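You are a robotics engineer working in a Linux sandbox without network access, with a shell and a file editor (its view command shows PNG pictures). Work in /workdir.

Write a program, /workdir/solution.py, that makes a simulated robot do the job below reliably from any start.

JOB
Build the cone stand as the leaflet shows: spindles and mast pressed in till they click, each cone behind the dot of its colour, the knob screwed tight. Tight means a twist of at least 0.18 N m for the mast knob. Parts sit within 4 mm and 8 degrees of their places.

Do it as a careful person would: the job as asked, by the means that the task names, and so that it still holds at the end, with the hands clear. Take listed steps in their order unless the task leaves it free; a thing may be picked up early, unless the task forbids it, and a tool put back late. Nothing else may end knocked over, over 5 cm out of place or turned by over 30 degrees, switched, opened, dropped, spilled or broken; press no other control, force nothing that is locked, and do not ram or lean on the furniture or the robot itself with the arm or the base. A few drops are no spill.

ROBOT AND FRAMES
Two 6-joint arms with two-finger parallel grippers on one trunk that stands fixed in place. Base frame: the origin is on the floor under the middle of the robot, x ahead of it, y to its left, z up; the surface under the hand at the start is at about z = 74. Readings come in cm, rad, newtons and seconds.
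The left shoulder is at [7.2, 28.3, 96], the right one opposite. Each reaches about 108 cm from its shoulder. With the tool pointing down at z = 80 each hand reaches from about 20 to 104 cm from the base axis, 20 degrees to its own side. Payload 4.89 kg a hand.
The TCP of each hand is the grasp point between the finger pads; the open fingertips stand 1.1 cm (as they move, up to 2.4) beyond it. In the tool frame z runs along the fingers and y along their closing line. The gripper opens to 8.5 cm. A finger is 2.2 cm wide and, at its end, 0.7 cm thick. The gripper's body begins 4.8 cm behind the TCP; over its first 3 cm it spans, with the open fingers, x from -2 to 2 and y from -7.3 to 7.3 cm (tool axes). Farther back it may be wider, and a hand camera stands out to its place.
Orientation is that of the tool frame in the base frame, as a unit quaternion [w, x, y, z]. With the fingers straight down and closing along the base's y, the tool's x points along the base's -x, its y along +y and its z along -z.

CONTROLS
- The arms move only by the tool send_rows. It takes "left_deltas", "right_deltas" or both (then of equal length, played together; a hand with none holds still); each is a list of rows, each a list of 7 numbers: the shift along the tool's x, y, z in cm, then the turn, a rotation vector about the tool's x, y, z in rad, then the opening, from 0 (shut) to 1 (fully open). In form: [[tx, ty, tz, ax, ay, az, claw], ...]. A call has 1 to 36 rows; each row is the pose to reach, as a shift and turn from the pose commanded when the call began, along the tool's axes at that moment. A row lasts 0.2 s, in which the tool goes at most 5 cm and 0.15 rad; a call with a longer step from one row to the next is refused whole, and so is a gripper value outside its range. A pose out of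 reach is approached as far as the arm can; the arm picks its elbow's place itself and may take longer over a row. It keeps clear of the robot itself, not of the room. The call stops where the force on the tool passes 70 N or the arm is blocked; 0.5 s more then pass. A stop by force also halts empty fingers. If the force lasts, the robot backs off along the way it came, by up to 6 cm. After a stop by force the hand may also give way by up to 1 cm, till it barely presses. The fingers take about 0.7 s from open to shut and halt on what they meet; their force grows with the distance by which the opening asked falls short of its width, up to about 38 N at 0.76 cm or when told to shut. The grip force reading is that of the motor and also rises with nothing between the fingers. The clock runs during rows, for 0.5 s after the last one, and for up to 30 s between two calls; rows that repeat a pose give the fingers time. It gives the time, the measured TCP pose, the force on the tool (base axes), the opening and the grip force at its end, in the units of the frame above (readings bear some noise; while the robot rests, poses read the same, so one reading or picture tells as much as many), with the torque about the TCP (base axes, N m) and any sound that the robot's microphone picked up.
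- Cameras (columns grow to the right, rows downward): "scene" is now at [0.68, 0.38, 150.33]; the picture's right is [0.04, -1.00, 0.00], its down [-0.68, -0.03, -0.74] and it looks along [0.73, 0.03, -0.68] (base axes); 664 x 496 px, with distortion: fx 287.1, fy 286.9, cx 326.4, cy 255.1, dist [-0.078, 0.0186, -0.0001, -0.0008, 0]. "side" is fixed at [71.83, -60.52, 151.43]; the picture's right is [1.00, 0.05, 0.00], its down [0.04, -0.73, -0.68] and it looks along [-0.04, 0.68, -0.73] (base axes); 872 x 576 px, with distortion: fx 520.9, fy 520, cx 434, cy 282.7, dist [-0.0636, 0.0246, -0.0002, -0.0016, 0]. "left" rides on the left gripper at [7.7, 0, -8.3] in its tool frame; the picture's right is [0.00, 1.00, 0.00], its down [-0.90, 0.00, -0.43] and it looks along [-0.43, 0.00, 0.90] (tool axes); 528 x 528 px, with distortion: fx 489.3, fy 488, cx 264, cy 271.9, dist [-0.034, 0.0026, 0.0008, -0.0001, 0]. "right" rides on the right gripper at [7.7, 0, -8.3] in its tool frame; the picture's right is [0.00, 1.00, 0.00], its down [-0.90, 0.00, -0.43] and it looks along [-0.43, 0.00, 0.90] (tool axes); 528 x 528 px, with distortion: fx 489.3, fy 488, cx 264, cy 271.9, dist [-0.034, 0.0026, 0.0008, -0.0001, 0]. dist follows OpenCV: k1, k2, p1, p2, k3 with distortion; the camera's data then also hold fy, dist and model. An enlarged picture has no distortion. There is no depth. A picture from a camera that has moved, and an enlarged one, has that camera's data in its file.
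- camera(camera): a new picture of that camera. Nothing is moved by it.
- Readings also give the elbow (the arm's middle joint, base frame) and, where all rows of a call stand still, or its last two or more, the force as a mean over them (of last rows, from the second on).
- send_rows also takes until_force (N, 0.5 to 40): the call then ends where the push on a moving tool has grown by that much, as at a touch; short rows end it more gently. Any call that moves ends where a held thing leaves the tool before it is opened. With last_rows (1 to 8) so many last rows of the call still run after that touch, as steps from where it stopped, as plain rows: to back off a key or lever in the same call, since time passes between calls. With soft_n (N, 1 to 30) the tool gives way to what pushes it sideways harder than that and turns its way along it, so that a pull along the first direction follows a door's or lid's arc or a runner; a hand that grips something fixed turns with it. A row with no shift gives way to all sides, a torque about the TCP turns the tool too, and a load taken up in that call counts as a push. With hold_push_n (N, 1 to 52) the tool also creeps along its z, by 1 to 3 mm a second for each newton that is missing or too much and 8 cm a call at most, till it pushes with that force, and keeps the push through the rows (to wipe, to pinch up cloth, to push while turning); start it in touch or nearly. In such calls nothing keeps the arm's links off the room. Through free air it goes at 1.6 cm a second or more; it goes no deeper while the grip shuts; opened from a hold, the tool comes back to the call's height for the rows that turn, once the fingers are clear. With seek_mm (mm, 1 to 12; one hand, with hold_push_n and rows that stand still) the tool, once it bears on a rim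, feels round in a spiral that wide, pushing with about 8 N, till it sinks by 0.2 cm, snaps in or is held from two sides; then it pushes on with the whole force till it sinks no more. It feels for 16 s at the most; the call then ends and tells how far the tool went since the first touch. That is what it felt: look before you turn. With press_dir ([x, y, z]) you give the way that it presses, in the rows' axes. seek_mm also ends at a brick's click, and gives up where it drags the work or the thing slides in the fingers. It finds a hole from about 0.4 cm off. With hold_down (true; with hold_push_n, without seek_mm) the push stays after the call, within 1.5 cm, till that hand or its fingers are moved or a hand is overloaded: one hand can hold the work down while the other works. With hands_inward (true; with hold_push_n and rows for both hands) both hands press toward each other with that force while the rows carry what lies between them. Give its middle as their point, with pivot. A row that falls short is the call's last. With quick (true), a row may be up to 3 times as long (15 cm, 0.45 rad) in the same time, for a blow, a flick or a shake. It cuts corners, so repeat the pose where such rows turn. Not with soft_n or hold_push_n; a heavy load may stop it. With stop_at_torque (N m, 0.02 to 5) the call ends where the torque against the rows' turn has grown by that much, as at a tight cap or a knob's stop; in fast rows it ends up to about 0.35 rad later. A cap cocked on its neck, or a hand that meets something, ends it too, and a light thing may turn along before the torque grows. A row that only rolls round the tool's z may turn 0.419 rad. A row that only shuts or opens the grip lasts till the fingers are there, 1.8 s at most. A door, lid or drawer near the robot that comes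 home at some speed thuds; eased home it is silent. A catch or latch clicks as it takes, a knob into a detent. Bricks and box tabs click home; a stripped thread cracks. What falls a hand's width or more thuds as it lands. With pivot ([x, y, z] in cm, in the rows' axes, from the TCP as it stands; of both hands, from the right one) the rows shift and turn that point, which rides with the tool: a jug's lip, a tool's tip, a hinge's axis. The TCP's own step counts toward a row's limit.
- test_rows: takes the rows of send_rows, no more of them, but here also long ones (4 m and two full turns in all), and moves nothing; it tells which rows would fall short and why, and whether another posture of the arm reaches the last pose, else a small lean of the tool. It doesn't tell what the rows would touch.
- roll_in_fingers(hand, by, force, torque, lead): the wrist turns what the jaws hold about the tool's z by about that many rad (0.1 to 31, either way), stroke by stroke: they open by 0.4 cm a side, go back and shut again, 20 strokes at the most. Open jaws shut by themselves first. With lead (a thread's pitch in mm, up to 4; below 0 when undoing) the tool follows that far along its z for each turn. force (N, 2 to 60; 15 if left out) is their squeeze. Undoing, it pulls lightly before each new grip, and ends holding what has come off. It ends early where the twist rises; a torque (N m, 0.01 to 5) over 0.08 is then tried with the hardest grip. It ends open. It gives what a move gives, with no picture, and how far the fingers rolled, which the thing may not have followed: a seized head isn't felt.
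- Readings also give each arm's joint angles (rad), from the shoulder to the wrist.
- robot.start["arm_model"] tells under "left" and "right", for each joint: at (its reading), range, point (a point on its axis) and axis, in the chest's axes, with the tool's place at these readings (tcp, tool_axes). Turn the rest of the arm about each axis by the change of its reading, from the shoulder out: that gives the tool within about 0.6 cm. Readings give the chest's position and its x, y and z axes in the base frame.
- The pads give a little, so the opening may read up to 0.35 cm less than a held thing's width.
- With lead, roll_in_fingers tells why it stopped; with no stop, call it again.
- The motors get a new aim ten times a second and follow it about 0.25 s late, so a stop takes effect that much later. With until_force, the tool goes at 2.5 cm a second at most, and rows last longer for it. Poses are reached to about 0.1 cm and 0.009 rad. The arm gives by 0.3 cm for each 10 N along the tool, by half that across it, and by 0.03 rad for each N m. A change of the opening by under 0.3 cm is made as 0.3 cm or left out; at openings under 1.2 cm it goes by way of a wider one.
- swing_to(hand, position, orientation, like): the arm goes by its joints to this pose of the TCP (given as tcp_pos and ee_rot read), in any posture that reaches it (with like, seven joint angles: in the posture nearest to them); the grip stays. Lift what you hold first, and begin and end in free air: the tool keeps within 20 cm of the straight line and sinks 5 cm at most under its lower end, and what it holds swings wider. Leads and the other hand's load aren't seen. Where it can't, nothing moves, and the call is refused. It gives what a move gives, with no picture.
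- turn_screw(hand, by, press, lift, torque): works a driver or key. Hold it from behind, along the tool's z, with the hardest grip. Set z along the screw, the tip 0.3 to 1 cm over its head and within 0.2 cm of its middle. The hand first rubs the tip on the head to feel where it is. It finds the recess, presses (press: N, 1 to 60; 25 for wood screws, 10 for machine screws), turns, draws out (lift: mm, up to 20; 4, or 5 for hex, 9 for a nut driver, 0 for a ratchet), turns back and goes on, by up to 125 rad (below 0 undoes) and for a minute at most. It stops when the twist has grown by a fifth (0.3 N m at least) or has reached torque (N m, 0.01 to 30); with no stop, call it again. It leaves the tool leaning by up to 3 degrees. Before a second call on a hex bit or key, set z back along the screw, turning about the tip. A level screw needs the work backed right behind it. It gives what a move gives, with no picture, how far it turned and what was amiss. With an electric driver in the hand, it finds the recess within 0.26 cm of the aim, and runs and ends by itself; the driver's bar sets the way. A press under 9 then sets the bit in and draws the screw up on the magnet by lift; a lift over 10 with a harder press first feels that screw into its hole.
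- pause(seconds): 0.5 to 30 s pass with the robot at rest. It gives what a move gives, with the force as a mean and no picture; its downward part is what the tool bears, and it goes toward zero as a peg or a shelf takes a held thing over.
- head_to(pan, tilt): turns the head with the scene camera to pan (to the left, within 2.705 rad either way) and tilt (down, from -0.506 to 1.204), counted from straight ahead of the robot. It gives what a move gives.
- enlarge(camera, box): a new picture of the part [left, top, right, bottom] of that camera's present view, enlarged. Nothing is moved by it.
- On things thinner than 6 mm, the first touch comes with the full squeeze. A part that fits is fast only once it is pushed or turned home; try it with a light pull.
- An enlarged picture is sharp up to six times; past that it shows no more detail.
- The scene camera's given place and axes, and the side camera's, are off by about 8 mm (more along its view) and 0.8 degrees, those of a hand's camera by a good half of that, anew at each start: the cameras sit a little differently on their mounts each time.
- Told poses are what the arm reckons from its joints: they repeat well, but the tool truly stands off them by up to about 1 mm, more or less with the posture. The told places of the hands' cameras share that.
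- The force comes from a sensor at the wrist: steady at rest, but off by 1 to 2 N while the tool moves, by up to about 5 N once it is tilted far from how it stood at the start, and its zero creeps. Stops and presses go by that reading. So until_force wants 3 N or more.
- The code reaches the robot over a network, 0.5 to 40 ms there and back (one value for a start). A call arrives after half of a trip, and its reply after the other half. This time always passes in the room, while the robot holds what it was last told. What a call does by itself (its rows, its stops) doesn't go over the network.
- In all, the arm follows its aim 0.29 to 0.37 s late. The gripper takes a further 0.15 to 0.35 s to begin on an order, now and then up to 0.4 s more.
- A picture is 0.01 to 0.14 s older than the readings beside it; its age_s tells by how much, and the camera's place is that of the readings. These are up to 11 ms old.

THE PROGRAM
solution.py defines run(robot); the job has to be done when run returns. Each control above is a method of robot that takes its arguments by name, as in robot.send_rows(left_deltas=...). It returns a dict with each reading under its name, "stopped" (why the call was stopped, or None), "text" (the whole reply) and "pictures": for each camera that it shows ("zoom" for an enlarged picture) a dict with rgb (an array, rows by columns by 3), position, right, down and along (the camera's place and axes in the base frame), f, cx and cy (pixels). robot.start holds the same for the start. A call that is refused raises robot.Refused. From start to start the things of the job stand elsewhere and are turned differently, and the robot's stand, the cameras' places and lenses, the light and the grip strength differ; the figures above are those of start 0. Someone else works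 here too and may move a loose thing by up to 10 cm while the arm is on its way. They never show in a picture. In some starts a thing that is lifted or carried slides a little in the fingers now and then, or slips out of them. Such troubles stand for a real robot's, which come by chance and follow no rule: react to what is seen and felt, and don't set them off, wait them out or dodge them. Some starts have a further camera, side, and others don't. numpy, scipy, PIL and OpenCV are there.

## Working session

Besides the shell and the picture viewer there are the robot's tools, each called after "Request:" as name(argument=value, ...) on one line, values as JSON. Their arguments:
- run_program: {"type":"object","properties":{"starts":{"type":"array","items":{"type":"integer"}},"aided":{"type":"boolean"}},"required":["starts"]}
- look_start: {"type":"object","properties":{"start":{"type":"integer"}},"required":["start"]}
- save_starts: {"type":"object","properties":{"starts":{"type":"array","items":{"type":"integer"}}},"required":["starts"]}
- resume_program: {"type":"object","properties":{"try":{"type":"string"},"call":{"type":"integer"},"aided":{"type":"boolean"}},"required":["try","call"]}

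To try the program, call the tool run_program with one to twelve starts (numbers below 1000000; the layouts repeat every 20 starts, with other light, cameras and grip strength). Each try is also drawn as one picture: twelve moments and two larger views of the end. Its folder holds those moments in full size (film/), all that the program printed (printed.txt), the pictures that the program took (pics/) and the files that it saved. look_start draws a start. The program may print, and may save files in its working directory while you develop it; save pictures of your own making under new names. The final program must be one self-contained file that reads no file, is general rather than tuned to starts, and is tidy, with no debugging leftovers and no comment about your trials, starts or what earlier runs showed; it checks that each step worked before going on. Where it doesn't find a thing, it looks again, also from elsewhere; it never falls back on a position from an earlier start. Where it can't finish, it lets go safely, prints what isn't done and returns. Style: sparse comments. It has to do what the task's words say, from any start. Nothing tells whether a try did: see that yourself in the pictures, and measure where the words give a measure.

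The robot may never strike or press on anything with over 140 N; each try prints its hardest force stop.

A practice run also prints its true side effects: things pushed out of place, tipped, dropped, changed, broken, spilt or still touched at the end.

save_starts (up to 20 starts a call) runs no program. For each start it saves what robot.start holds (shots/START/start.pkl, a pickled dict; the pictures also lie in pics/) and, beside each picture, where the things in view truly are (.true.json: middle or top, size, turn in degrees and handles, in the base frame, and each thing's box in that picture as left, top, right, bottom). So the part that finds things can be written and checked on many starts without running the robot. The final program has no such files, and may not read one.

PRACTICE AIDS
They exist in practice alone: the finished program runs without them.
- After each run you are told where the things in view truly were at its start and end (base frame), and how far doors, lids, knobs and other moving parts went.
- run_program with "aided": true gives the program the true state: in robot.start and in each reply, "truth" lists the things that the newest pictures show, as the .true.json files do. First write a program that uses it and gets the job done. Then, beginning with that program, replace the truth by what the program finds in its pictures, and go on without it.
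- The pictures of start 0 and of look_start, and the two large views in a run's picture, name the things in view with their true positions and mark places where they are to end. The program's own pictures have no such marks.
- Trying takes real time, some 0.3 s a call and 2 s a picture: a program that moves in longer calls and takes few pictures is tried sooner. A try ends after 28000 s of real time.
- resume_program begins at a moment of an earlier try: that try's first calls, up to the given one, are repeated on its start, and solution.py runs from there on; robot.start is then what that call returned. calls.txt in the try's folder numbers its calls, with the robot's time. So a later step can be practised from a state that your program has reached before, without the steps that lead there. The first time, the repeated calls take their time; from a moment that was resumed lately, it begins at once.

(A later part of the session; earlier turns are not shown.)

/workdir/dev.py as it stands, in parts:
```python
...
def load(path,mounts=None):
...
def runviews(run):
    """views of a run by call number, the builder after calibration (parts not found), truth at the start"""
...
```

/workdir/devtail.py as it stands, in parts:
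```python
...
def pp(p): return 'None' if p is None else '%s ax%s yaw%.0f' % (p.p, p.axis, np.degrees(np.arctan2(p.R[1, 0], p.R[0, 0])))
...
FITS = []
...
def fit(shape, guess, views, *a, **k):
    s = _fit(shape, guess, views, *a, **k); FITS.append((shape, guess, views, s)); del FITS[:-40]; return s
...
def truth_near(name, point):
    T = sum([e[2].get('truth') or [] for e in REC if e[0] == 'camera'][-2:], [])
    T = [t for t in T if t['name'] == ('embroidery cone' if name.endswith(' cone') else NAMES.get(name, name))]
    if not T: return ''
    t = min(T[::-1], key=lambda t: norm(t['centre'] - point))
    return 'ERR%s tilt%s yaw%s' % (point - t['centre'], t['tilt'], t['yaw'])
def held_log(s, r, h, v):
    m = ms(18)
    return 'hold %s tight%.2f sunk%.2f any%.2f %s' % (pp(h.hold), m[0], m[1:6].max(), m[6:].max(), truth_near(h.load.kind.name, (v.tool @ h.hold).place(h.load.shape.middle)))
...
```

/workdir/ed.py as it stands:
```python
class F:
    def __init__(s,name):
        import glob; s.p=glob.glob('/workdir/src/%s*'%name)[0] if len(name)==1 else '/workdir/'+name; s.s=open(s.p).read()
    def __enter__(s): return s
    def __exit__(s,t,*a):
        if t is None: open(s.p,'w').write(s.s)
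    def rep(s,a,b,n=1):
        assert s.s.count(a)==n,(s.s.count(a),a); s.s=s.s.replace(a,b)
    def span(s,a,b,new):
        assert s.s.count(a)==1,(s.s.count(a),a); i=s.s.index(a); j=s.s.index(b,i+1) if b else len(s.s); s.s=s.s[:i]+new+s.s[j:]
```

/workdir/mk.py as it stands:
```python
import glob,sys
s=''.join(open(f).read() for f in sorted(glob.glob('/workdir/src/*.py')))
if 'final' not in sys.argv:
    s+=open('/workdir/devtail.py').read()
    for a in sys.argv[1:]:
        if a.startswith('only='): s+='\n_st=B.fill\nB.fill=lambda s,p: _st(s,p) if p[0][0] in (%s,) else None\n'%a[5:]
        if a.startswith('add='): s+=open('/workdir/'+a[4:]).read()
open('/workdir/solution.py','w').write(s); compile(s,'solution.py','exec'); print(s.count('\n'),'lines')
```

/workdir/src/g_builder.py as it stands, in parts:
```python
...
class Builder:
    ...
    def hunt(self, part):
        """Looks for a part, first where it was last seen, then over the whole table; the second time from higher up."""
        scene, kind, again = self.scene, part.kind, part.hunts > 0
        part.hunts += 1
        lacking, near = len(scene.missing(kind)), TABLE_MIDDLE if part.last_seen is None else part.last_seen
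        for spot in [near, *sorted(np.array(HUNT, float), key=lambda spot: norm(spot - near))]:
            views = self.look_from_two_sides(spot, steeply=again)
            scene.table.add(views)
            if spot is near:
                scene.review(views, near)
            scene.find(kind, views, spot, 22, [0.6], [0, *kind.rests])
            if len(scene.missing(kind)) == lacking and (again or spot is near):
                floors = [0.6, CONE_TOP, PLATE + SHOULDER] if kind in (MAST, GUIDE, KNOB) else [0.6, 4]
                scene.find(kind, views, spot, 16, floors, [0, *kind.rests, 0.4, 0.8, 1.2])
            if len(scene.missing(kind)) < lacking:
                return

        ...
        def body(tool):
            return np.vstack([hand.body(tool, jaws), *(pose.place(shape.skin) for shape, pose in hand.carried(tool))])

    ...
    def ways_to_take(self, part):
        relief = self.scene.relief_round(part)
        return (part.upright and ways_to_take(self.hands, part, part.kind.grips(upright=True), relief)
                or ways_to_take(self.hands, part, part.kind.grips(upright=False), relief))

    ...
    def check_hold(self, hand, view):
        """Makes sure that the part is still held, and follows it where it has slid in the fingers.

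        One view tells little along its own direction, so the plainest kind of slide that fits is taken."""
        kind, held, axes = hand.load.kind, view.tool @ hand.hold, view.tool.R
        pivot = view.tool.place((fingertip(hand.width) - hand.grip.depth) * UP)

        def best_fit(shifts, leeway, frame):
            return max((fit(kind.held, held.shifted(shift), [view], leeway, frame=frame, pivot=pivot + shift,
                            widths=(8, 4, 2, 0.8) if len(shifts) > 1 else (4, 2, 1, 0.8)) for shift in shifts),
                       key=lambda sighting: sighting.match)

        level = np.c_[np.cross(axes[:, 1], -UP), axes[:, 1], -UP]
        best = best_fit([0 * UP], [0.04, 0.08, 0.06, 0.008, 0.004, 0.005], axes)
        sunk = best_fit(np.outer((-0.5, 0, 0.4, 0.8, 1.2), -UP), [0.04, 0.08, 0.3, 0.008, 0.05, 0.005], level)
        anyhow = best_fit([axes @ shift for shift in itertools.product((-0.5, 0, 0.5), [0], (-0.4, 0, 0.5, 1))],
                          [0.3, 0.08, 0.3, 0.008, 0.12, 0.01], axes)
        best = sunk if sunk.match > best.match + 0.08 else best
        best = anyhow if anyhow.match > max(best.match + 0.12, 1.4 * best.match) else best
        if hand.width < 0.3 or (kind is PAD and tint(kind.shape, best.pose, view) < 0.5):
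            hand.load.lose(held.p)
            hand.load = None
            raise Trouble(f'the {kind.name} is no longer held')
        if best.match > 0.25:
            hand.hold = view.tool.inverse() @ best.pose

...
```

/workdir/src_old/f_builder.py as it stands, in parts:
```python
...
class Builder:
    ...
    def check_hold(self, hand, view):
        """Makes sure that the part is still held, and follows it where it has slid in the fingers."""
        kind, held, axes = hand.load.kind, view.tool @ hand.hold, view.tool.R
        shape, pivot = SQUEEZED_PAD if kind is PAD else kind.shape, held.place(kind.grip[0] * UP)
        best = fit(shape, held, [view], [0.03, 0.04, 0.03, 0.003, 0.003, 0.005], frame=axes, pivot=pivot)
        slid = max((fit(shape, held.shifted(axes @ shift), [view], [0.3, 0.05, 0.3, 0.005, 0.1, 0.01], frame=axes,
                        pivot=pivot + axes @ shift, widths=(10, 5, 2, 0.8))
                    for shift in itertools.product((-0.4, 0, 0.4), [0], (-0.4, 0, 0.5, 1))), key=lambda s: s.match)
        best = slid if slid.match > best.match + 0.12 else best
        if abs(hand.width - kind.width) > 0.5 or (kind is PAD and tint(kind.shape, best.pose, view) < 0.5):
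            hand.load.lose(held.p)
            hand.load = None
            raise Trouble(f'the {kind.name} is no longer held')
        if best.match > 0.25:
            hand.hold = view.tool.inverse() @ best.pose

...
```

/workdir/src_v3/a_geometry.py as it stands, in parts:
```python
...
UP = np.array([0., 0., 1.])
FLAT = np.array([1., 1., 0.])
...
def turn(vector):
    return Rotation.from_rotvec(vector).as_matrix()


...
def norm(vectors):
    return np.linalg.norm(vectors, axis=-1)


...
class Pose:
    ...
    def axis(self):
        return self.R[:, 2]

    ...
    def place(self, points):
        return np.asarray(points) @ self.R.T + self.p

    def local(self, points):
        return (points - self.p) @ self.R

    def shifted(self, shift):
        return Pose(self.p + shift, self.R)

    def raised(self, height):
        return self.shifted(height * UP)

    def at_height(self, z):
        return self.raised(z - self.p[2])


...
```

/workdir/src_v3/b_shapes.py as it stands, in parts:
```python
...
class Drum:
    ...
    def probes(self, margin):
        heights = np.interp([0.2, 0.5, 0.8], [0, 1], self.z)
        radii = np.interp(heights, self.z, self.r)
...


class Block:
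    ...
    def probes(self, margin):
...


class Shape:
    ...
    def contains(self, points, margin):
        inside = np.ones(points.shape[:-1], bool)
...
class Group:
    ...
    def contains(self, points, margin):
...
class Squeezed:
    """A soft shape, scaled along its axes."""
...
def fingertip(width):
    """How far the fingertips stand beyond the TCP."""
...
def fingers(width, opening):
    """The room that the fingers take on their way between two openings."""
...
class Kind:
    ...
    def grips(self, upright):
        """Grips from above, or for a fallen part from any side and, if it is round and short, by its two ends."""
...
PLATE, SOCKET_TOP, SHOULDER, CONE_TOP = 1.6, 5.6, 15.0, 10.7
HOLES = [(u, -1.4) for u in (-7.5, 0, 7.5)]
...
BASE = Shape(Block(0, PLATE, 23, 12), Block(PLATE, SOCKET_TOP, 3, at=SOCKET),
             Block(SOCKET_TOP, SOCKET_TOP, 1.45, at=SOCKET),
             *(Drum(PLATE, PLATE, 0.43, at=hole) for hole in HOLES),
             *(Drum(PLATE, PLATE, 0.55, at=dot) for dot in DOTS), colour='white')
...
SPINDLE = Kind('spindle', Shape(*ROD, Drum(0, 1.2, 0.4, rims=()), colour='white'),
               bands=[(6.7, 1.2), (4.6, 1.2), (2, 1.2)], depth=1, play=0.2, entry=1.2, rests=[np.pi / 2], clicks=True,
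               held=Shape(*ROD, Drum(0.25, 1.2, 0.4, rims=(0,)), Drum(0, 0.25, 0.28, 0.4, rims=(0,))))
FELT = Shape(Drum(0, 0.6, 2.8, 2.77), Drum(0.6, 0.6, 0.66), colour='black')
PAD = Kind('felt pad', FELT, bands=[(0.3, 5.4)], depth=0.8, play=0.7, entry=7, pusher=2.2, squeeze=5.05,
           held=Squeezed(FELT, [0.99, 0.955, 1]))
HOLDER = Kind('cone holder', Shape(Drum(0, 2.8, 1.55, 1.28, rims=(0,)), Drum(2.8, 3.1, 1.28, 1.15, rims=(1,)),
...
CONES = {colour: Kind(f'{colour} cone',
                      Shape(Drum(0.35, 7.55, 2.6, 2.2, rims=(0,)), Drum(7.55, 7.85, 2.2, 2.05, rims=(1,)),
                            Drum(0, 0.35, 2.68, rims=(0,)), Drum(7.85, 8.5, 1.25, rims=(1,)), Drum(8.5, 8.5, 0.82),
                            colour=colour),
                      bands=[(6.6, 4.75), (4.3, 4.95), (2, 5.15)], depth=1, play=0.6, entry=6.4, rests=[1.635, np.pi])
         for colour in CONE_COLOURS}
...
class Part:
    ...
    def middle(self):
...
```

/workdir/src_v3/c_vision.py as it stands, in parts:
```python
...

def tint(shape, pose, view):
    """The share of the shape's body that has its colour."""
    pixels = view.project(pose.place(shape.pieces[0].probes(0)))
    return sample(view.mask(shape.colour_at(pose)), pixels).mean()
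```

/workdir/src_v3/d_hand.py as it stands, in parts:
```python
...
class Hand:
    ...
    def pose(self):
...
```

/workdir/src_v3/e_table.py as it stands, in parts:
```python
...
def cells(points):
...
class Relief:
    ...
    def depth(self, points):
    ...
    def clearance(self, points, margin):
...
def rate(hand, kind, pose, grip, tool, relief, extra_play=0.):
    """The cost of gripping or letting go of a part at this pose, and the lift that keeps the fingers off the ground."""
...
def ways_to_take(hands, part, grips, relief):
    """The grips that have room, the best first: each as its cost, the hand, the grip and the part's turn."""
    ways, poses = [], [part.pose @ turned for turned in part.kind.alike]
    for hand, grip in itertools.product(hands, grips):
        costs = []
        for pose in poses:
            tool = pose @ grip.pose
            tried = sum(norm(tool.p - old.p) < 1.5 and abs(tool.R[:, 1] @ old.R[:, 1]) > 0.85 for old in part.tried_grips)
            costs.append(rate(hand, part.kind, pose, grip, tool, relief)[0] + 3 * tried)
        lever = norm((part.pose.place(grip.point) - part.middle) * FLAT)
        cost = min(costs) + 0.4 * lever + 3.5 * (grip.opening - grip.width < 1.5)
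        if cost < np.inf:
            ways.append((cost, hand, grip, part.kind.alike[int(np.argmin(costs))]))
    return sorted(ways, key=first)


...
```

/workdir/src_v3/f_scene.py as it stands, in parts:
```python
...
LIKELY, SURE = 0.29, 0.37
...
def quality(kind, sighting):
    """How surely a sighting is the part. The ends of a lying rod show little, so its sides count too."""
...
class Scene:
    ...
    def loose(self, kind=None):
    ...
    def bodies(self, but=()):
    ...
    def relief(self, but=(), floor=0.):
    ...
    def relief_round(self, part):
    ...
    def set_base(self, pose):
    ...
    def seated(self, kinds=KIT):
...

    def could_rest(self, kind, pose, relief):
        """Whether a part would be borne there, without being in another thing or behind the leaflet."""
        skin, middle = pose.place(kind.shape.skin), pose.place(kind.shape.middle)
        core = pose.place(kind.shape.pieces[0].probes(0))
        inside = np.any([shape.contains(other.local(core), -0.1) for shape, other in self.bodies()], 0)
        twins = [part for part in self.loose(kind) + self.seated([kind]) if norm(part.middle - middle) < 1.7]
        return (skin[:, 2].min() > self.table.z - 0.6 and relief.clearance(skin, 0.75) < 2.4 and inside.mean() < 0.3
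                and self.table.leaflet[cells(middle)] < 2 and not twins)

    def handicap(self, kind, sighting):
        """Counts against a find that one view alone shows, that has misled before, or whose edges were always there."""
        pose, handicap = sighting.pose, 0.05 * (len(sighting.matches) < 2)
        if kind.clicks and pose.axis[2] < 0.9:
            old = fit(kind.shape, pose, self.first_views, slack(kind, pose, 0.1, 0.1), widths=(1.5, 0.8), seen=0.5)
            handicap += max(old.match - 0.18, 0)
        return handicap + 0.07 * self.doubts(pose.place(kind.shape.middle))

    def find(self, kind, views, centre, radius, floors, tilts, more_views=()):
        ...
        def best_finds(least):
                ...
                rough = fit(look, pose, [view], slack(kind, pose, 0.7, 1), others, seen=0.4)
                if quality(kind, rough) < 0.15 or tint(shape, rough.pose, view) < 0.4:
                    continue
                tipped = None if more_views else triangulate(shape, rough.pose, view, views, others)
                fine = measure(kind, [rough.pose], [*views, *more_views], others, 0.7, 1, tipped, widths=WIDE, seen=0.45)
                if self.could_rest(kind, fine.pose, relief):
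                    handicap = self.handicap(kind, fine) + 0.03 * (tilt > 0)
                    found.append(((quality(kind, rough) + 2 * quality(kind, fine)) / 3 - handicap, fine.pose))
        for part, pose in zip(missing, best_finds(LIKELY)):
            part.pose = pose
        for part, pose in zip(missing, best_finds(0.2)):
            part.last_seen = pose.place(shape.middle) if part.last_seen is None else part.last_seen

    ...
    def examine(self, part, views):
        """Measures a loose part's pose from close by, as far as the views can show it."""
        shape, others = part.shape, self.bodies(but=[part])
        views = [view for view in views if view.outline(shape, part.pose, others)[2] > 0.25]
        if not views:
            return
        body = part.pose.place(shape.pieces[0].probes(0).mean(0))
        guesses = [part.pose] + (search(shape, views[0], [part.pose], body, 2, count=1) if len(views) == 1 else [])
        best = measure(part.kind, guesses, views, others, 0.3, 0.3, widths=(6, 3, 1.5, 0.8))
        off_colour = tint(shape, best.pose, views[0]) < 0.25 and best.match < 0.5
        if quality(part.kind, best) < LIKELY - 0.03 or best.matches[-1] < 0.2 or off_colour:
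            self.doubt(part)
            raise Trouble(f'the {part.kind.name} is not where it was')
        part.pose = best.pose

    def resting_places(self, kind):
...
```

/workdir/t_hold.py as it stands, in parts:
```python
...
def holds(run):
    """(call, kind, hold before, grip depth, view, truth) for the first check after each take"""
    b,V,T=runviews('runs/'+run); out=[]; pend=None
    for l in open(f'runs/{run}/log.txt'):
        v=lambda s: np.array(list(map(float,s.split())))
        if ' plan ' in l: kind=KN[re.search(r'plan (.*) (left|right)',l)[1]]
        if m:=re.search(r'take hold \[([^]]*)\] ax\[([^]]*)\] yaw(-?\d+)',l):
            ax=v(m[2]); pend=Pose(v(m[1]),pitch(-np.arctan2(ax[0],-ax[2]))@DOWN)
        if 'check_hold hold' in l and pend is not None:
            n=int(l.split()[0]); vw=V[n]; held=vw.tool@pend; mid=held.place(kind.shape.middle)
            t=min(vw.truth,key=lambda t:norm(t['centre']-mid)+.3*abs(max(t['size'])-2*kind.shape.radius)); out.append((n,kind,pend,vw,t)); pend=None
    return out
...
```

View /workdir/v/a.png

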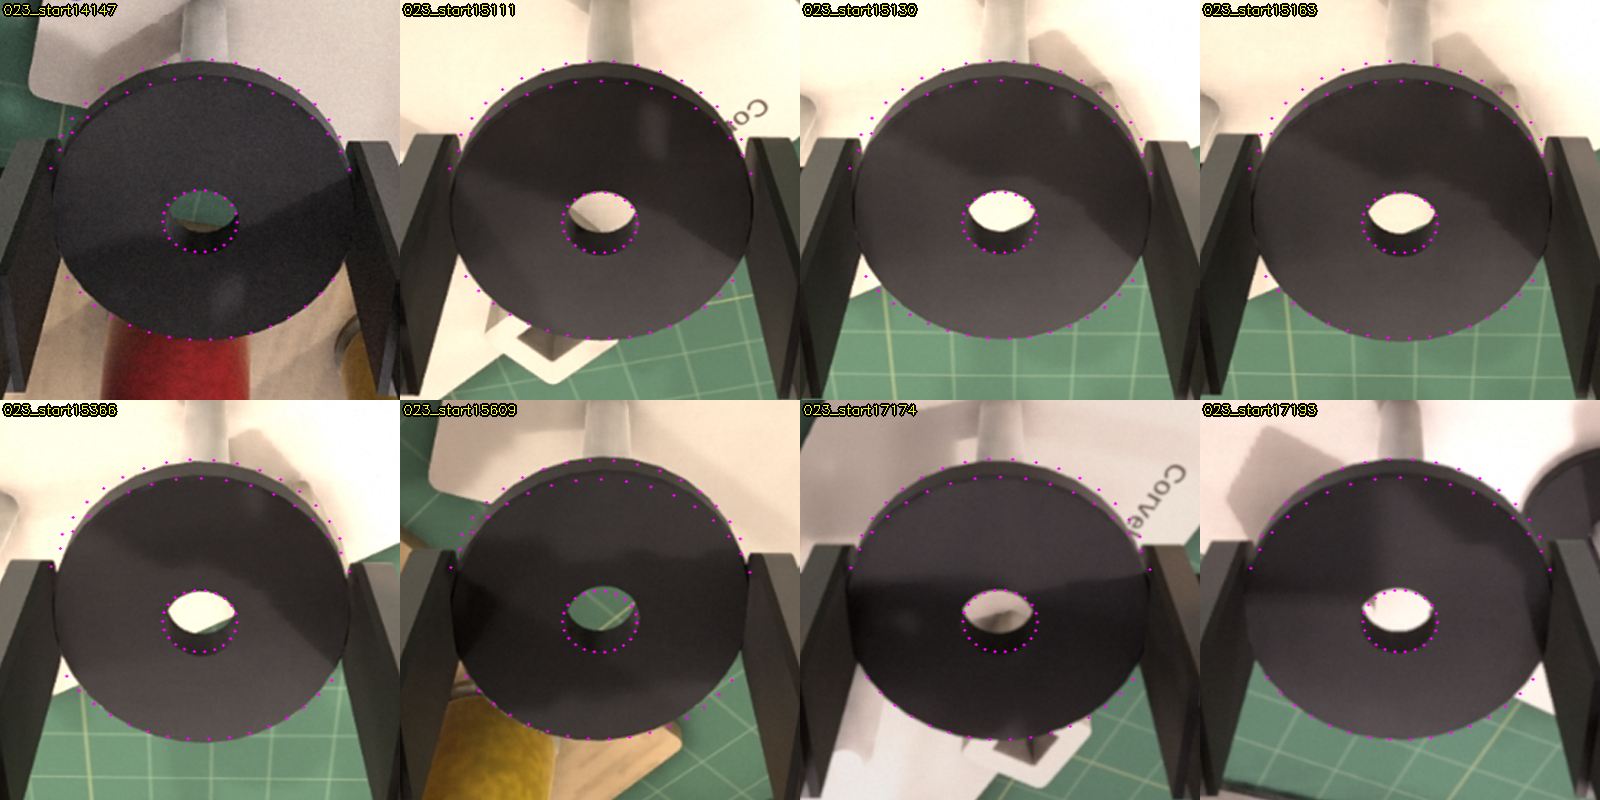

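```bash
cd /workdir && python3 - <<'E'
from ed import F
with F('b') as f: f.rep("Squeezed(FELT, [0.99, 0.955, 1])","Squeezed(FELT, [0.988, 0.92, 1])")
with F('c') as f:
    f.rep("def tint(shape, pose, view):",'''def follow_slide(shape, pose, pivot, view):
    """Finds a part that is held at pivot, where it may have slid up or down in the fingers, or swung between them.

    One view tells little along its own direction, so the plainest kind of slide that fits is taken."""
    across = view.tool.R[:, 1]
    frame = np.c_[np.cross(across, -UP), across, -UP]

    def score(sighting):
        return (sighting.match + sighting.worst) / 2

    def best_fit(drops, swings, leeway):
        starts = [Pose(pivot - drop * UP, turn(angle * across)) for drop in drops for angle in swings]
        return max((fit(shape, start @ pose.shifted(-pivot), [view], [0.04, 0.08, leeway[0], 0.008, leeway[1], 0.005],
                        frame=frame, pivot=start.p) for start in starts), key=score)

    drops = -0.8, -0.4, 0, 0.4, 0.8, 1.2
    best, sunk = best_fit([0], [0], (0.06, 0.004)), best_fit(drops, [0], (0.3, 0.004))
    best = sunk if score(sunk) > score(best) + 0.06 else best
    if score(best) < 0.3:
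        swung = best_fit(drops, np.arange(-4, 5) * 0.12, (0.3, 0.06))
        best = swung if score(swung) > score(best) + 0.15 else best
    return best


def tint(shape, pose, view):''')
with F('g') as f:
    f.span('        """Makes sure that the part is still held','        if hand.width < 0.3 or','''        """Makes sure that the part is still held, and follows it where it has slid in the fingers."""
        kind, held = hand.load.kind, view.tool @ hand.hold
        best = follow_slide(kind.held, held, view.tool.place((fingertip(hand.width) - hand.grip.depth) * UP), view)
''')
with F('devtail.py') as f:
    f.span("def held_log","def gp","""_fs = follow_slide
def follow_slide(*a):
    del FITS[:]; s = _fs(*a); sc = np.array([(f[3].match + f[3].worst) / 2 for f in FITS])
    FS[:] = ['%.2f/%.2f n%d first%.2f best%.2f' % (s.match, s.worst, len(sc), sc[0], sc.max())]; return s
FS = ['']
def held_log(s, r, h, v):
    return 'hold %s %s %s' % (pp(h.hold), FS[0], truth_near(h.load.kind.name, (v.tool @ h.hold).place(h.load.shape.middle)))
""")
E
cat > t_hold2.py <<'E'
from t_hold import *
import collections
R=collections.defaultdict(list)
for r in sys.argv[1:]:
    for n,kind,hold,v,t in holds(r):
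        held=v.tool@hold; w=2*abs(v.fingers.pieces[0].middle[1])-.7; pivot=v.tool.place((fingertip(w)-kind.depth)*UP); ax=v.tool.R[:,1]
        s0=follow_slide(kind.held,held,pivot,v); mid=kind.shape.middle
        e=s0.pose.place(mid)-t['centre']; mv=s0.pose.p-held.p
        if norm(mv)>.22 or norm(e*[1,1,.7])>.28 or s0.match<.35: print(r,n,kind.name,'%.2f/%.2f'%(s0.match,s0.worst),'moved',mv.round(2),'err',e.round(2),flush=True)
        if s0.match<.3: continue
        name='cone' if kind in CONES.values() else kind.name
        for case,(d,a) in dict(none=(0,0),s3=(.3,0),s6=(.6,0),s10=(1,0),up=(-.4,0),t06=(0,.06),t15=(.2,.15),t30=(.3,-.3)).items():
            prior=Pose(pivot+d*UP,turn(a*ax))@s0.pose.shifted(-pivot); s=follow_slide(kind.held,prior,pivot,v) if case!='none' else s0
            er=s.pose.p-s0.pose.p; R[name,case].append((norm(er*FLAT),abs(er[2])) if case!='none' else (s.match,s.worst))
for name in dict.fromkeys(k[0] for k in R): print(name[:8].ljust(8),len(R[name,'none']),'m',np.min(R[name,'none'],0).round(2),*['%s %.2f/%.2f z%.2f'%(c,np.mean(R[n,c],0)[0],np.max(R[n,c],0)[0],np.max(R[n,c],0)[1]) for n,c in R if n==name and c!='none'],sep=' | ')
E
python3 t_hold2.py 022_start0 022_start5 023_start12 018_start16 > /tmp/o1 & python3 t_hold2.py 023_start14 023_start15 023_start17 020_start6; wait; cat /tmp/o1
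```

```text
023_start14 281 thread guide 0.26/0.15 moved [-0.01  0.01 -0.01] err [ 4.92 -0.26 -0.08]
023_start15 609 felt pad 0.32/0.24 moved [ 0.01  0.07 -0.05] err [-0.19  0.06  0.14]
023_start17 356 thread guide 0.29/0.21 moved [ 0.01 -0.1  -0.02] err [ 4.9  -0.44  0.01]
020_start6 69 spindle 0.33/0.27 moved [0.03 0.07 0.04] err [ 0.13  0.05 -0.11]
020_start6 111 spindle 0.68/0.61 moved [ 0.12  0.05 -0.18] err [-0.01 -0.    0.05]
020_start6 134 felt pad 0.38/0.31 moved [-0.05  0.23 -0.14] err [-0.03  0.24  0.42]
020_start6 241 felt pad 0.30/0.24 moved [ 0.08  0.06 -0.1 ] err [ 0.14 -0.05 -0.09]
020_start6 258 felt pad 0.29/0.09 moved [0.07 0.05 0.06] err [0.09 0.01 0.01]
spindle  | 13 | m | [0.33 0.27] | s3 0.03/0.08 z0.12 | s6 0.01/0.04 z0.05 | s10 0.01/0.04 z0.04 | up 0.04/0.09 z0.17 | t06 0.28/0.41 z1.31 | t15 0.86/1.11 z0.28 | t30 0.10/0.73 z0.27
felt pad | 14 | m | [0.3  0.24] | s3 0.04/0.07 z0.20 | s6 0.02/0.14 z0.32 | s10 0.02/0.05 z0.15 | up 0.04/0.11 z0.22 | t06 0.05/0.13 z0.15 | t15 0.04/0.10 z0.50 | t30 0.06/0.14 z0.33
cone hol | 12 | m | [0.66 0.58] | s3 0.02/0.05 z0.07 | s6 0.01/0.02 z0.02 | s10 0.01/0.02 z0.02 | up 0.01/0.02 z0.02 | t06 0.10/0.16 z0.07 | t15 0.01/0.02 z0.02 | t30 0.04/0.07 z0.06
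cone     | 12 | m | [0.45 0.4 ] | s3 0.03/0.17 z0.09 | s6 0.01/0.01 z0.02 | s10 0.01/0.01 z0.02 | up 0.02/0.07 z0.36 | t06 0.20/0.37 z0.07 | t15 0.08/0.20 z0.05 | t30 0.04/0.17 z0.03
mast     | 2 | m | [0.54 0.34] | s3 0.03/0.04 z0.16 | s6 0.00/0.01 z0.02 | s10 0.00/0.01 z0.02 | up 0.01/0.01 z0.02 | t06 0.76/0.80 z0.12 | t15 1.14/2.05 z0.82 | t30 0.59/0.63 z0.24
knob     | 2 | m | [0.41 0.37] | s3 0.05/0.08 z0.13 | s6 0.02/0.02 z0.02 | s10 0.02/0.03 z0.04 | up 0.12/0.13 z0.18 | t06 0.05/0.05 z0.03 | t15 0.11/0.14 z0.08 | t30 0.08/0.09 z0.17
022_start0 282 thread guide 0.28/0.19 moved [ 0.01 -0.06  0.01] err [ 4.84 -1.    0.02]
022_start5 290 thread guide 0.30/0.29 moved [-0.01 -0.   -0.1 ] err [ 4.81 -0.97  0.13]
023_start12 296 thread guide 0.35/0.31 moved [ 0.03 -0.05 -0.  ] err [ 4.88  0.35 -0.2 ]
018_start16 142 felt pad 0.31/0.20 moved [-0.12  0.01  0.17] err [-0.14 -0.01  0.17]
018_start16 161 felt pad 0.26/0.11 moved [-0.01  0.17 -0.28] err [0.07 0.2  0.31]
018_start16 348 thread guide 0.26/0.25 moved [-0.   -0.01 -0.02] err [4.79 0.75 0.04]
spindle  | 12 | m | [0.4  0.32] | s3 0.03/0.08 z0.15 | s6 0.01/0.03 z0.04 | s10 0.01/0.03 z0.03 | up 0.04/0.08 z0.17 | t06 0.33/0.43 z1.45 | t15 0.67/1.09 z0.24 | t30 0.04/0.06 z0.15
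felt pad | 11 | m | [0.31 0.19] | s3 0.04/0.13 z0.14 | s6 0.02/0.05 z0.06 | s10 0.02/0.05 z0.06 | up 0.04/0.09 z0.12 | t06 0.06/0.13 z0.16 | t15 0.04/0.13 z0.12 | t30 0.06/0.12 z0.46
cone hol | 15 | m | [0.62 0.55] | s3 0.03/0.05 z0.07 | s6 0.01/0.02 z0.02 | s10 0.01/0.02 z0.02 | up 0.01/0.02 z0.02 | t06 0.09/0.15 z0.06 | t15 0.05/0.23 z0.12 | t30 0.04/0.08 z0.07
cone     | 12 | m | [0.48 0.45] | s3 0.03/0.07 z0.05 | s6 0.01/0.02 z0.02 | s10 0.01/0.02 z0.02 | up 0.01/0.03 z0.06 | t06 0.23/0.37 z0.05 | t15 0.10/0.19 z0.03 | t30 0.02/0.18 z0.05
mast     | 4 | m | [0.6  0.51] | s3 0.02/0.03 z0.11 | s6 0.01/0.02 z0.02 | s10 0.01/0.02 z0.03 | up 0.01/0.02 z0.03 | t06 0.73/0.85 z0.21 | t15 1.52/2.04 z0.32 | t30 0.02/0.02 z0.07
knob     | 4 | m | [0.4  0.36] | s3 0.06/0.08 z0.13 | s6 0.01/0.02 z0.02 | s10 0.01/0.02 z0.02 | up 0.09/0.13 z0.20 | t06 0.06/0.07 z0.03 | t15 0.07/0.09 z0.04 | t30 0.08/0.09 z0.19
thread g | 1 | m | [0.35 0.31] | s3 0.02/0.02 z0.02 | s6 0.02/0.02 z0.02 | s10 0.02/0.02 z0.02 | up 0.02/0.02 z0.02 | t06 0.06/0.06 z0.00 | t15 0.04/0.04 z0.01 | t30 0.38/0.38 z0.06
```

```bash
cd /workdir && python3 - <<'E'
from ed import F
with F('c') as f:
    f.span("    drops = -0.8, -0.4","    return best\n\n\ndef tint","""    drops, swings = np.arange(-2, 4) * 0.4, np.arange(-4, 5) * 0.08
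    best = best_fit([0], [0], (0.06, 0.004))
    for sighting, gain in (best_fit(drops, [0], (0.3, 0.004)), 0.06), (best_fit([0], swings, (0.08, 0.04)), 0.08):
        best = sighting if score(sighting) > score(best) + gain else best
    if score(best) < 0.28:
        both = best_fit(drops, 1.5 * swings, (0.3, 0.06))
        best = both if score(both) > score(best) + 0.15 else best
""")
E
python3 t_hold2.py 022_start0 022_start5 023_start12 018_start16 > /tmp/o1 & python3 t_hold2.py 023_start14 023_start15 023_start17 020_start6; wait; cat /tmp/o1
```

```text
023_start14 281 thread guide 0.26/0.15 moved [-0.01  0.01 -0.01] err [ 4.92 -0.26 -0.08]
023_start15 700 yellow cone 0.55/0.53 moved [-0.17  0.14  0.06] err [-0.13  0.12  0.03]
023_start17 356 thread guide 0.29/0.21 moved [ 0.01 -0.1  -0.02] err [ 4.9  -0.44  0.01]
020_start6 69 spindle 0.33/0.27 moved [0.03 0.07 0.04] err [ 0.13  0.05 -0.11]
020_start6 111 spindle 0.68/0.61 moved [ 0.12  0.05 -0.18] err [-0.01 -0.    0.05]
020_start6 134 felt pad 0.38/0.31 moved [-0.05  0.23 -0.14] err [-0.03  0.24  0.42]
020_start6 241 felt pad 0.30/0.24 moved [ 0.08  0.06 -0.1 ] err [ 0.14 -0.05 -0.09]
spindle  | 13 | m | [0.33 0.27] | s3 0.03/0.08 z0.12 | s6 0.01/0.04 z0.05 | s10 0.01/0.04 z0.04 | up 0.04/0.09 z0.17 | t06 0.15/0.41 z1.29 | t15 0.47/1.03 z0.28 | t30 0.12/0.74 z0.15
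felt pad | 15 | m | [0.3  0.19] | s3 0.04/0.09 z0.12 | s6 0.02/0.05 z0.06 | s10 0.02/0.05 z0.06 | up 0.03/0.08 z0.12 | t06 0.03/0.13 z0.12 | t15 0.05/0.17 z0.11 | t30 0.03/0.10 z0.25
cone hol | 12 | m | [0.66 0.58] | s3 0.02/0.05 z0.07 | s6 0.01/0.02 z0.02 | s10 0.01/0.02 z0.02 | up 0.01/0.02 z0.02 | t06 0.01/0.02 z0.02 | t15 0.03/0.04 z0.05 | t30 0.02/0.05 z0.02
cone     | 12 | m | [0.45 0.4 ] | s3 0.02/0.04 z0.05 | s6 0.01/0.01 z0.02 | s10 0.01/0.01 z0.03 | up 0.02/0.07 z0.36 | t06 0.06/0.18 z0.02 | t15 0.08/0.38 z0.36 | t30 0.07/0.36 z0.32
mast     | 2 | m | [0.54 0.34] | s3 0.03/0.04 z0.16 | s6 0.00/0.01 z0.02 | s10 0.00/0.01 z0.02 | up 0.01/0.01 z0.02 | t06 0.01/0.01 z0.02 | t15 0.01/0.01 z0.08 | t30 0.05/0.06 z0.20
knob     | 2 | m | [0.41 0.37] | s3 0.05/0.08 z0.13 | s6 0.02/0.02 z0.02 | s10 0.02/0.03 z0.04 | up 0.02/0.02 z0.12 | t06 0.05/0.05 z0.03 | t15 0.11/0.12 z0.05 | t30 0.02/0.03 z0.05
022_start0 282 thread guide 0.28/0.19 moved [ 0.01 -0.06  0.01] err [ 4.84 -1.    0.02]
022_start5 290 thread guide 0.30/0.29 moved [-0.01 -0.   -0.1 ] err [ 4.81 -0.97  0.13]
023_start12 296 thread guide 0.35/0.31 moved [ 0.03 -0.05 -0.  ] err [ 4.88  0.35 -0.2 ]
018_start16 142 felt pad 0.31/0.20 moved [-0.12  0.01  0.17] err [-0.14 -0.01  0.17]
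018_start16 161 felt pad 0.26/0.11 moved [-0.01  0.17 -0.28] err [0.07 0.2  0.31]
018_start16 348 thread guide 0.26/0.25 moved [-0.   -0.01 -0.02] err [4.79 0.75 0.04]
spindle  | 12 | m | [0.4  0.32] | s3 0.03/0.08 z0.15 | s6 0.01/0.03 z0.04 | s10 0.01/0.03 z0.03 | up 0.04/0.08 z0.17 | t06 0.16/0.92 z0.06 | t15 0.50/1.09 z0.24 | t30 0.08/0.18 z0.25
felt pad | 11 | m | [0.31 0.19] | s3 0.04/0.13 z0.14 | s6 0.02/0.05 z0.06 | s10 0.02/0.05 z0.06 | up 0.04/0.09 z0.12 | t06 0.04/0.11 z0.16 | t15 0.04/0.11 z0.17 | t30 0.03/0.05 z0.10
cone hol | 15 | m | [0.62 0.55] | s3 0.03/0.05 z0.07 | s6 0.01/0.02 z0.02 | s10 0.01/0.02 z0.02 | up 0.01/0.02 z0.02 | t06 0.01/0.07 z0.05 | t15 0.03/0.04 z0.05 | t30 0.02/0.07 z0.07
cone     | 12 | m | [0.48 0.45] | s3 0.03/0.07 z0.05 | s6 0.01/0.02 z0.02 | s10 0.01/0.02 z0.02 | up 0.01/0.03 z0.06 | t06 0.10/0.19 z0.02 | t15 0.05/0.20 z0.04 | t30 0.02/0.18 z0.02
mast     | 4 | m | [0.6  0.51] | s3 0.02/0.03 z0.11 | s6 0.01/0.02 z0.02 | s10 0.01/0.02 z0.03 | up 0.01/0.02 z0.03 | t06 0.00/0.01 z0.03 | t15 0.01/0.01 z0.08 | t30 0.43/0.87 z0.16
knob     | 4 | m | [0.4  0.36] | s3 0.06/0.08 z0.13 | s6 0.01/0.02 z0.02 | s10 0.01/0.02 z0.02 | up 0.04/0.12 z0.20 | t06 0.06/0.07 z0.03 | t15 0.10/0.14 z0.07 | t30 0.02/0.04 z0.05
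thread g | 1 | m | [0.35 0.31] | s3 0.02/0.02 z0.02 | s6 0.02/0.02 z0.02 | s10 0.02/0.02 z0.02 | up 0.02/0.02 z0.02 | t06 0.05/0.05 z0.01 | t15 0.00/0.00 z0.05 | t30 0.06/0.06 z0.01
```

```bash
cd /workdir && sed -i 's/pend=Pose(v(m\[1\]),pitch(-np.arctan2(ax\[0\],-ax\[2\]))@DOWN)/pend=Pose(v(m[1]),pitch(-np.arctan2(ax[0],-ax[2]))@DOWN@spin(0 if abs(int(m[3]))>90 else np.pi))/' t_hold.py && sed -i 's/^        held=v.tool@hold; w=/        if os.environ.get("K",kind.name)!=kind.name: continue\n&/' t_hold2.py && K="thread guide" python3 t_hold2.py 022_start0 022_start5 023_start12 018_start16 023_start14 023_start17
cat > t_x.py <<'E'
from dev import *
b,V,T=runviews('runs/023_start15'); sc=b.scene
for p,h in zip([p for p in sc.parts if p.kind is SPINDLE],HOLES): p.seat=Pose((*h,.4))
pads=[p for p in sc.parts if p.kind is PAD]; pads[0].seat=Pose((*HOLES[0],PLATE)); sc.set_base(sc.base)
pads[1].pose=Pose([61.88,6.82,75.56]); part=pads[1]; rel=sc.relief_round(part); h=b.hands[0]
print(len(b.ways_to_take(part)))
for g in PAD.grips(True)[6:8]:
    print([round(float(rel.depth(h.body(part.pose@t@g.pose,fingers(g.width,g.opening)))[0]),2) for t in PAD.alike])
E
python3 t_x.py
```

```text
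thread g | 6 | m | [0.44 0.41] | s3 0.02/0.03 z0.06 | s6 0.01/0.04 z0.18 | s10 0.01/0.04 z0.18 | up 0.01/0.03 z0.05 | t06 0.05/0.14 z0.07 | t15 0.04/0.08 z0.05 | t30 0.03/0.05 z0.03
4
[3.57, 3.57, 1.07, 0.47, 3.57, 7.47, 7.47, 7.24, 0.47, 1.07, 3.34, 3.57, 3.57, 3.57, 1.07, 0.47, 3.57, 7.47, 7.47, 7.24, 0.47, 1.07, 3.34, 3.57]
[3.57, 3.12, 1.07, 0.47, 3.57, 6.87, 6.87, 7.24, 0.47, 1.07, 3.57, 3.57, 3.57, 3.12, 1.07, 0.47, 3.57, 6.87, 6.87, 7.24, 0.47, 1.07, 3.57, 3.57]
```

```bash
cd /workdir && python3 - <<'E'
from ed import F
with F('f') as f:
    f.span("    def could_rest(","    def handicap","""    def has_twin(self, kind, pose, but=None):
        \"\"\"Whether this is a part that is known already.\"\"\"
        return any(norm(part.middle - pose.place(kind.shape.middle)) < (1.7 if part.seat is None else 2.6)
                   for part in self.loose(kind) + self.seated([kind]) if part is not but)

    def could_rest(self, kind, pose, relief):
        \"\"\"Whether a part would be borne there, without being in another thing or behind the leaflet.\"\"\"
        skin, core = pose.place(kind.shape.skin), pose.place(kind.shape.pieces[0].probes(0))
        inside = np.any([shape.contains(other.local(core), -0.1) for shape, other in self.bodies()], 0)
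        return (skin[:, 2].min() > self.table.z - 0.6 and relief.clearance(skin, 0.75) < 2.4 and inside.mean() < 0.3
                and self.table.leaflet[cells(pose.place(kind.shape.middle))] < 2 and not self.has_twin(kind, pose))

    def grounded(self, kind, pose):
        \"\"\"Raises a standing part that was measured as sunk into the table or the base.\"\"\"
        on_base = BASE.contains(self.base.local(pose.at_height(self.table.z + 1).p[None]), 0)[0]
        sunk = self.table.z + on_base * PLATE - pose.place(kind.shape.skin)[:, 2].min()
        return pose.raised(sunk) if abs(pose.axis[2]) > 0.99 and 0 < sunk < 0.6 else pose

""")
    f.rep("""        for part, pose in zip(missing, best_finds(LIKELY)):
            part.pose = pose
""","""        for part, pose in zip(missing, best_finds(LIKELY)):
            part.pose = self.grounded(kind, pose)
""")
    f.rep("""        off_colour = tint(shape, best.pose, views[0]) < 0.25 and best.match < 0.5
        if quality(part.kind, best) < LIKELY - 0.03 or best.matches[-1] < 0.2 or off_colour:
""","""        off_colour = tint(shape, best.pose, views[0]) < 0.25 and best.match < 0.5
        unlike = quality(part.kind, best) < LIKELY - 0.03 or best.matches[-1] < 0.2 or off_colour
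        if unlike or self.has_twin(part.kind, best.pose, but=part):
""")
    f.rep("        part.pose = best.pose\n","        part.pose = self.grounded(part.kind, best.pose)\n")
with F('e') as f:
    f.rep("costs.append(rate(hand, part.kind, pose, grip, tool, relief)[0] + 3 * tried)","costs.append(rate(hand, part.kind, pose, grip, tool, relief, 0.08)[0] + 3 * tried)")
with F('g') as f:
    f.rep("[0, *kind.rests, 0.4, 0.8, 1.2]","[0, *kind.rests, 0.4, 0.8, 1.2, 1.5]")
E
python3 mk.py; ./lg 023_start12 '!!|tighten|try[1-9]|False|hunt|real' 150;./lg 023_start14 '!!|tighten|try[1-9]|False|hunt|real' 150; ./lg 023_start17 'tighten|knob|real' 150; for r in 12 14 17; do grep -A3 -B4 'tighten' runs/023_start$r/log.txt | grep ' mv' | sed -E 's/.*-> //' | tr '\n' ' ' | sed -E 's/ +/ /g'; echo; done
```

```text
1749 lines
208 406.8 !! examine Trouble the red cone is not where it was
215 416.1 hunt ok
378 716.4 tighten (np.float64(5.308), np.float64(0.25))
382 724.8 real 1239 cpu 52
356 627.4 tighten (np.float64(5.17), np.float64(0.27))
360 635.2 real 1095 cpu 28
 38 67.9 find ('knob', ['[ 63.74 -33.01 74.88] ax[0. 0. 1.] yaw0 ERR[ 0.04 -0.11 0.08] tilt0 yaw-90.0'])
362 685.6 ways_to_take ('knob', 26, np.float64(0.6))
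362 685.6 plan knob right z1.1 tilt0.00 w2.7/4.4 [ 63.74 -33.01 77.78] ax[0 0 -1.] yaw-180
365 690.4 examine knob [ 63.81 -33.02 74.73] ax[0. 0. 1.] yaw0 m[0.46 0.5 ] w[0.4 0.46] tint1.00 ERR[ 0.1 -0.12 -0.07] tilt0 yaw-90.0
367 694.8 examine knob [ 63.75 -33.02 74.9 ] ax[0. 0. 1.] yaw-0 m[0.42 0.47] w[0.35 0.44] tint1.00 ERR[ 0.05 -0.12 0.1 ] tilt0 yaw-90.0
444 864.8 tighten (np.float64(5.369999999999999), np.float64(0.185))
451 876.0 tighten (np.float64(0.32799999999999996), np.float64(0.315))
454 879.0 finish ==== DONE knob
455 885.4 real 1536 cpu 45
[ 71.09 -11.64 95.75] F [ 0.1 -0.6 5.6] Tz 0.2 w 2.6 [ 71.09 -11.65 95.75] F [0.2 0.1 6.8] Tz 0.21 w 2.6 [ 71.09 -11.65 95.75] F [ 0.6 -0.3 3.4] Tz 0.23 w 2.6 [ 71.1 -11.65 95.75] F [-0.9 -0.5 6.1] Tz 0.22 w 2.6 [ 71.09 -11.68 95.46] F [-0.1 0.2 0.8] Tz 0.02 w 4.4 [ 71.05 -11.7 101.5 ] F [0.3 0.5 0.1] Tz -0.03 w 4.4 
[75.73 -6.95 95.94] F [-2.1 -0.6 5. ] Tz 0.14 w 2.69 [75.73 -6.95 95.94] F [-1.8 -0.3 5.1] Tz 0.17 w 2.69 [75.72 -6.95 95.93] F [-2. -0.6 6.5] Tz 0.28 w 2.69 [75.71 -6.95 95.93] F [-1.2 -0.4 5.9] Tz 0.29 w 2.69 [75.7 -6.96 95.62] F [-0.3 0.1 -0.1] Tz 0.0 w 4.44 [ 75.71 -6.94 101.62] F [-0.3 0.2 -0.7] Tz 0.0 w 4.44 
[78.44 -3.36 96. ] F [ 2.2 -5.5 5.2] Tz 0.13 w 2.68 hardest press of base, trunk or arm so far: 146 N stops so far: 1 [78.47 -3.2 96. ] F [ 3.3 -1.7 5.1] Tz 0.12 w 2.64 hardest press of base, trunk or arm so far: 146 N stops so far: 1 [78.53 -3.14 95.98] F [6.2 0.2 4.3] Tz 0.18 w 2.6 hardest press of base, trunk or arm so far: 146 N stops so far: 1 [78.53 -3.17 95.98] F [6.2 0.2 4.7] Tz 0.22 w 2.6 hardest press of base, trunk or arm so far: 146 N stops so far: 1 [78.31 -3.19 95.67] F [0. 1.2 0.9] Tz 0.03 w 3.92 hardest press of base, trunk or arm so far: 146 N stops so far: 1 [78.32 -3.2 95.96] F [0.1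 1.1 0.8] Tz 0.01 w 3.92 hardest press of base, trunk or arm so far: 146 N stops so far: 1 [78.33 -3.19 95.96] F [-0.2 1. 0.4] Tz 0.01 w 3.92 hardest press of base, trunk or arm so far: 146 N stops so far: 1 [78.33 -3.22 95.98] F [ 0.3 -0.7 1.3] Tz 0.0 w 2.64 hardest press of base, trunk or arm so far: 146 N stops so far: 1 [78.34 -3.23 95.98] F [-0.2 -0.5 6.6] Tz -0.01 w 2.64 hardest press of base, trunk or arm so far: 146 N stops so far: 1 [78.35 -3.19 95.94] F [-0.7 0. 7.3] Tz 0.32 w 2.6 hardest press of base, trunk or arm so far: 146 N stops so far: 1 [78.36 -3.18 95.93] F [-0.1 -0.2 5.1] Tz 0.3 w 2.6 hardest press of base, trunk or arm so far: 146 N stops so far: 1 [78.36 -3.19 95.76] F [0.2 0.9 1. ] Tz 0.02 w 4.4 hardest press of base, trunk or arm so far: 146 N stops so far: 1 [ 78.36 -3.16 101.75] F [0.1 0.9 0.6] Tz 0.01 w 4.4 hardest press of base, trunk or arm so far: 146 N stops so far: 1 
```

```bash
cd /workdir && grep -l 'hardest press' runs/*/log.txt; for f in $(grep -l 'hardest press' runs/*/log.txt); do echo $f; grep -m1 -B9 -A6 'hardest press' $f | sed -E 's/ +/ /g; s/-0\. /0 /g' | cut -c1-330; done; cat runs/023_start17/printed.txt | head
```

```text
runs/023_start17/log.txt
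runs/023_start17/log.txt
142 278.6 mv r 7 [ 4.83 1.27 -14.26 0. 0 0 0. ] -> [ 77.9 -14.69 93.52] F [ 0.1 1.3 -0.2] Tz 0.02 w 1.16
143 282.7 mv r 17 [ 8.28 -0.88 2.7 -0.1 -1.54 -0.4 0. ] -> [70.66 -9.69 93.56] F [ 3.7 -1.2 1.1] Tz 0.04 w 1.16
144 284.4 mv r 5 [ 8.24 -0.04 2.74 0. 0. 0 0. ] -> [70.73 -9.78 84.88] F [ 2.6 -1. 1.7] Tz 0.05 w 1.16
145 284.4 cam right 34
145 284.4 check_hold hold [ 6.08 -0.12 4.21] ax[-0.95 0. -0.31] yaw-180 tight0.44 sunk0.44 any0.45 ERR[-0.05 -0.09 0.09] tilt1 yaw-126.0 (0.1s)
145 284.4 track_base [74.47 -3.04 74.1 ] ax[0 0. 1.] yaw-94 m[0.66] w[0.4] (0.0s)
146 286.0 mv r 3 [ 1.29 0.1 0.2 -0.01 0 -0.01 0. ] -> [70.53 -9.62 83.56] F [ 3.2 -0.6 1.8] Tz 0.0 w 1.16
147 288.9 mv r 11 [1.3 0.01 0.42 0. 0. 0. 0. ] until_force=5 -> [70.54 -9.59 82.26] F [ 3.2 -1. 1.1] Tz 0.08 w 1.16
148 290.4 mv r 4 [0.3 0. 0.1 0. 0. 0. 0. ] until_force=5 -> [70.54 -9.62 82.21] F [ 3.2 -1.2 1.3] Tz 0.08 w 1.16 the right forearm leant on something, up to 26 N
149 291.6 mv r 8 [0. 0. 0. 0. 0. 0. 0.] hold_push_n=16 -> [70.62 -9.58 82.43] F [ 1.3 -1.1 0.9] Tz -0.03 w 1.16 the right forearm leant on something, up to 147 N hardest press of base, trunk or arm so far: 146 N stops so far: 1 stopped in row 4 (right hand): the arm was blocked (forearm on something outside); the commanded pose 
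150 293.4 mv r 5 [0. 0. 0. 0. 0. 0. 0.] hold_push_n=3.5 -> [70.74 -9.59 83.13] F [ 3.5 -1.3 1.1] Tz 0.03 w 1.16 the right forearm leant on something, up to 35 N hardest press of base, trunk or arm so far: 146 N stops so far: 1
150 293.4 is_fast True (0.0s)
150 293.4 insert True try0 left1.55 [] (0.0s)
151 294.7 mv r 1 [0. 0. 0. 0. 0. 0. 0.34] -> [70.74 -9.59 83.13] F [ 3.5 -1.1 1.4] Tz 0.02 w 2.96 hardest press of base, trunk or arm so far: 146 N stops so far: 1
152 296.2 mv r 4 [-6.3 0.02 -2.04 0. 0. 0 0.34] -> [70.72 -9.59 89.72] F [ 3.6 -0.8 1.2] Tz -0.05 w 2.96 hardest press of base, trunk or arm so far: 146 N stops so far: 1
153 297.8 mv r 4 [-3.76 0.01 -1.22 0. 0. 0. 0. ] -> [70.74 -9.58 93.66] F [ 3.1 -0.7 1.3] Tz -0.02 w 0.0 hardest press of base, trunk or arm so far: 146 N stops so far: 1
238 finish the spindle does not sit in its place
485 examine the cone holder is not where it was
```

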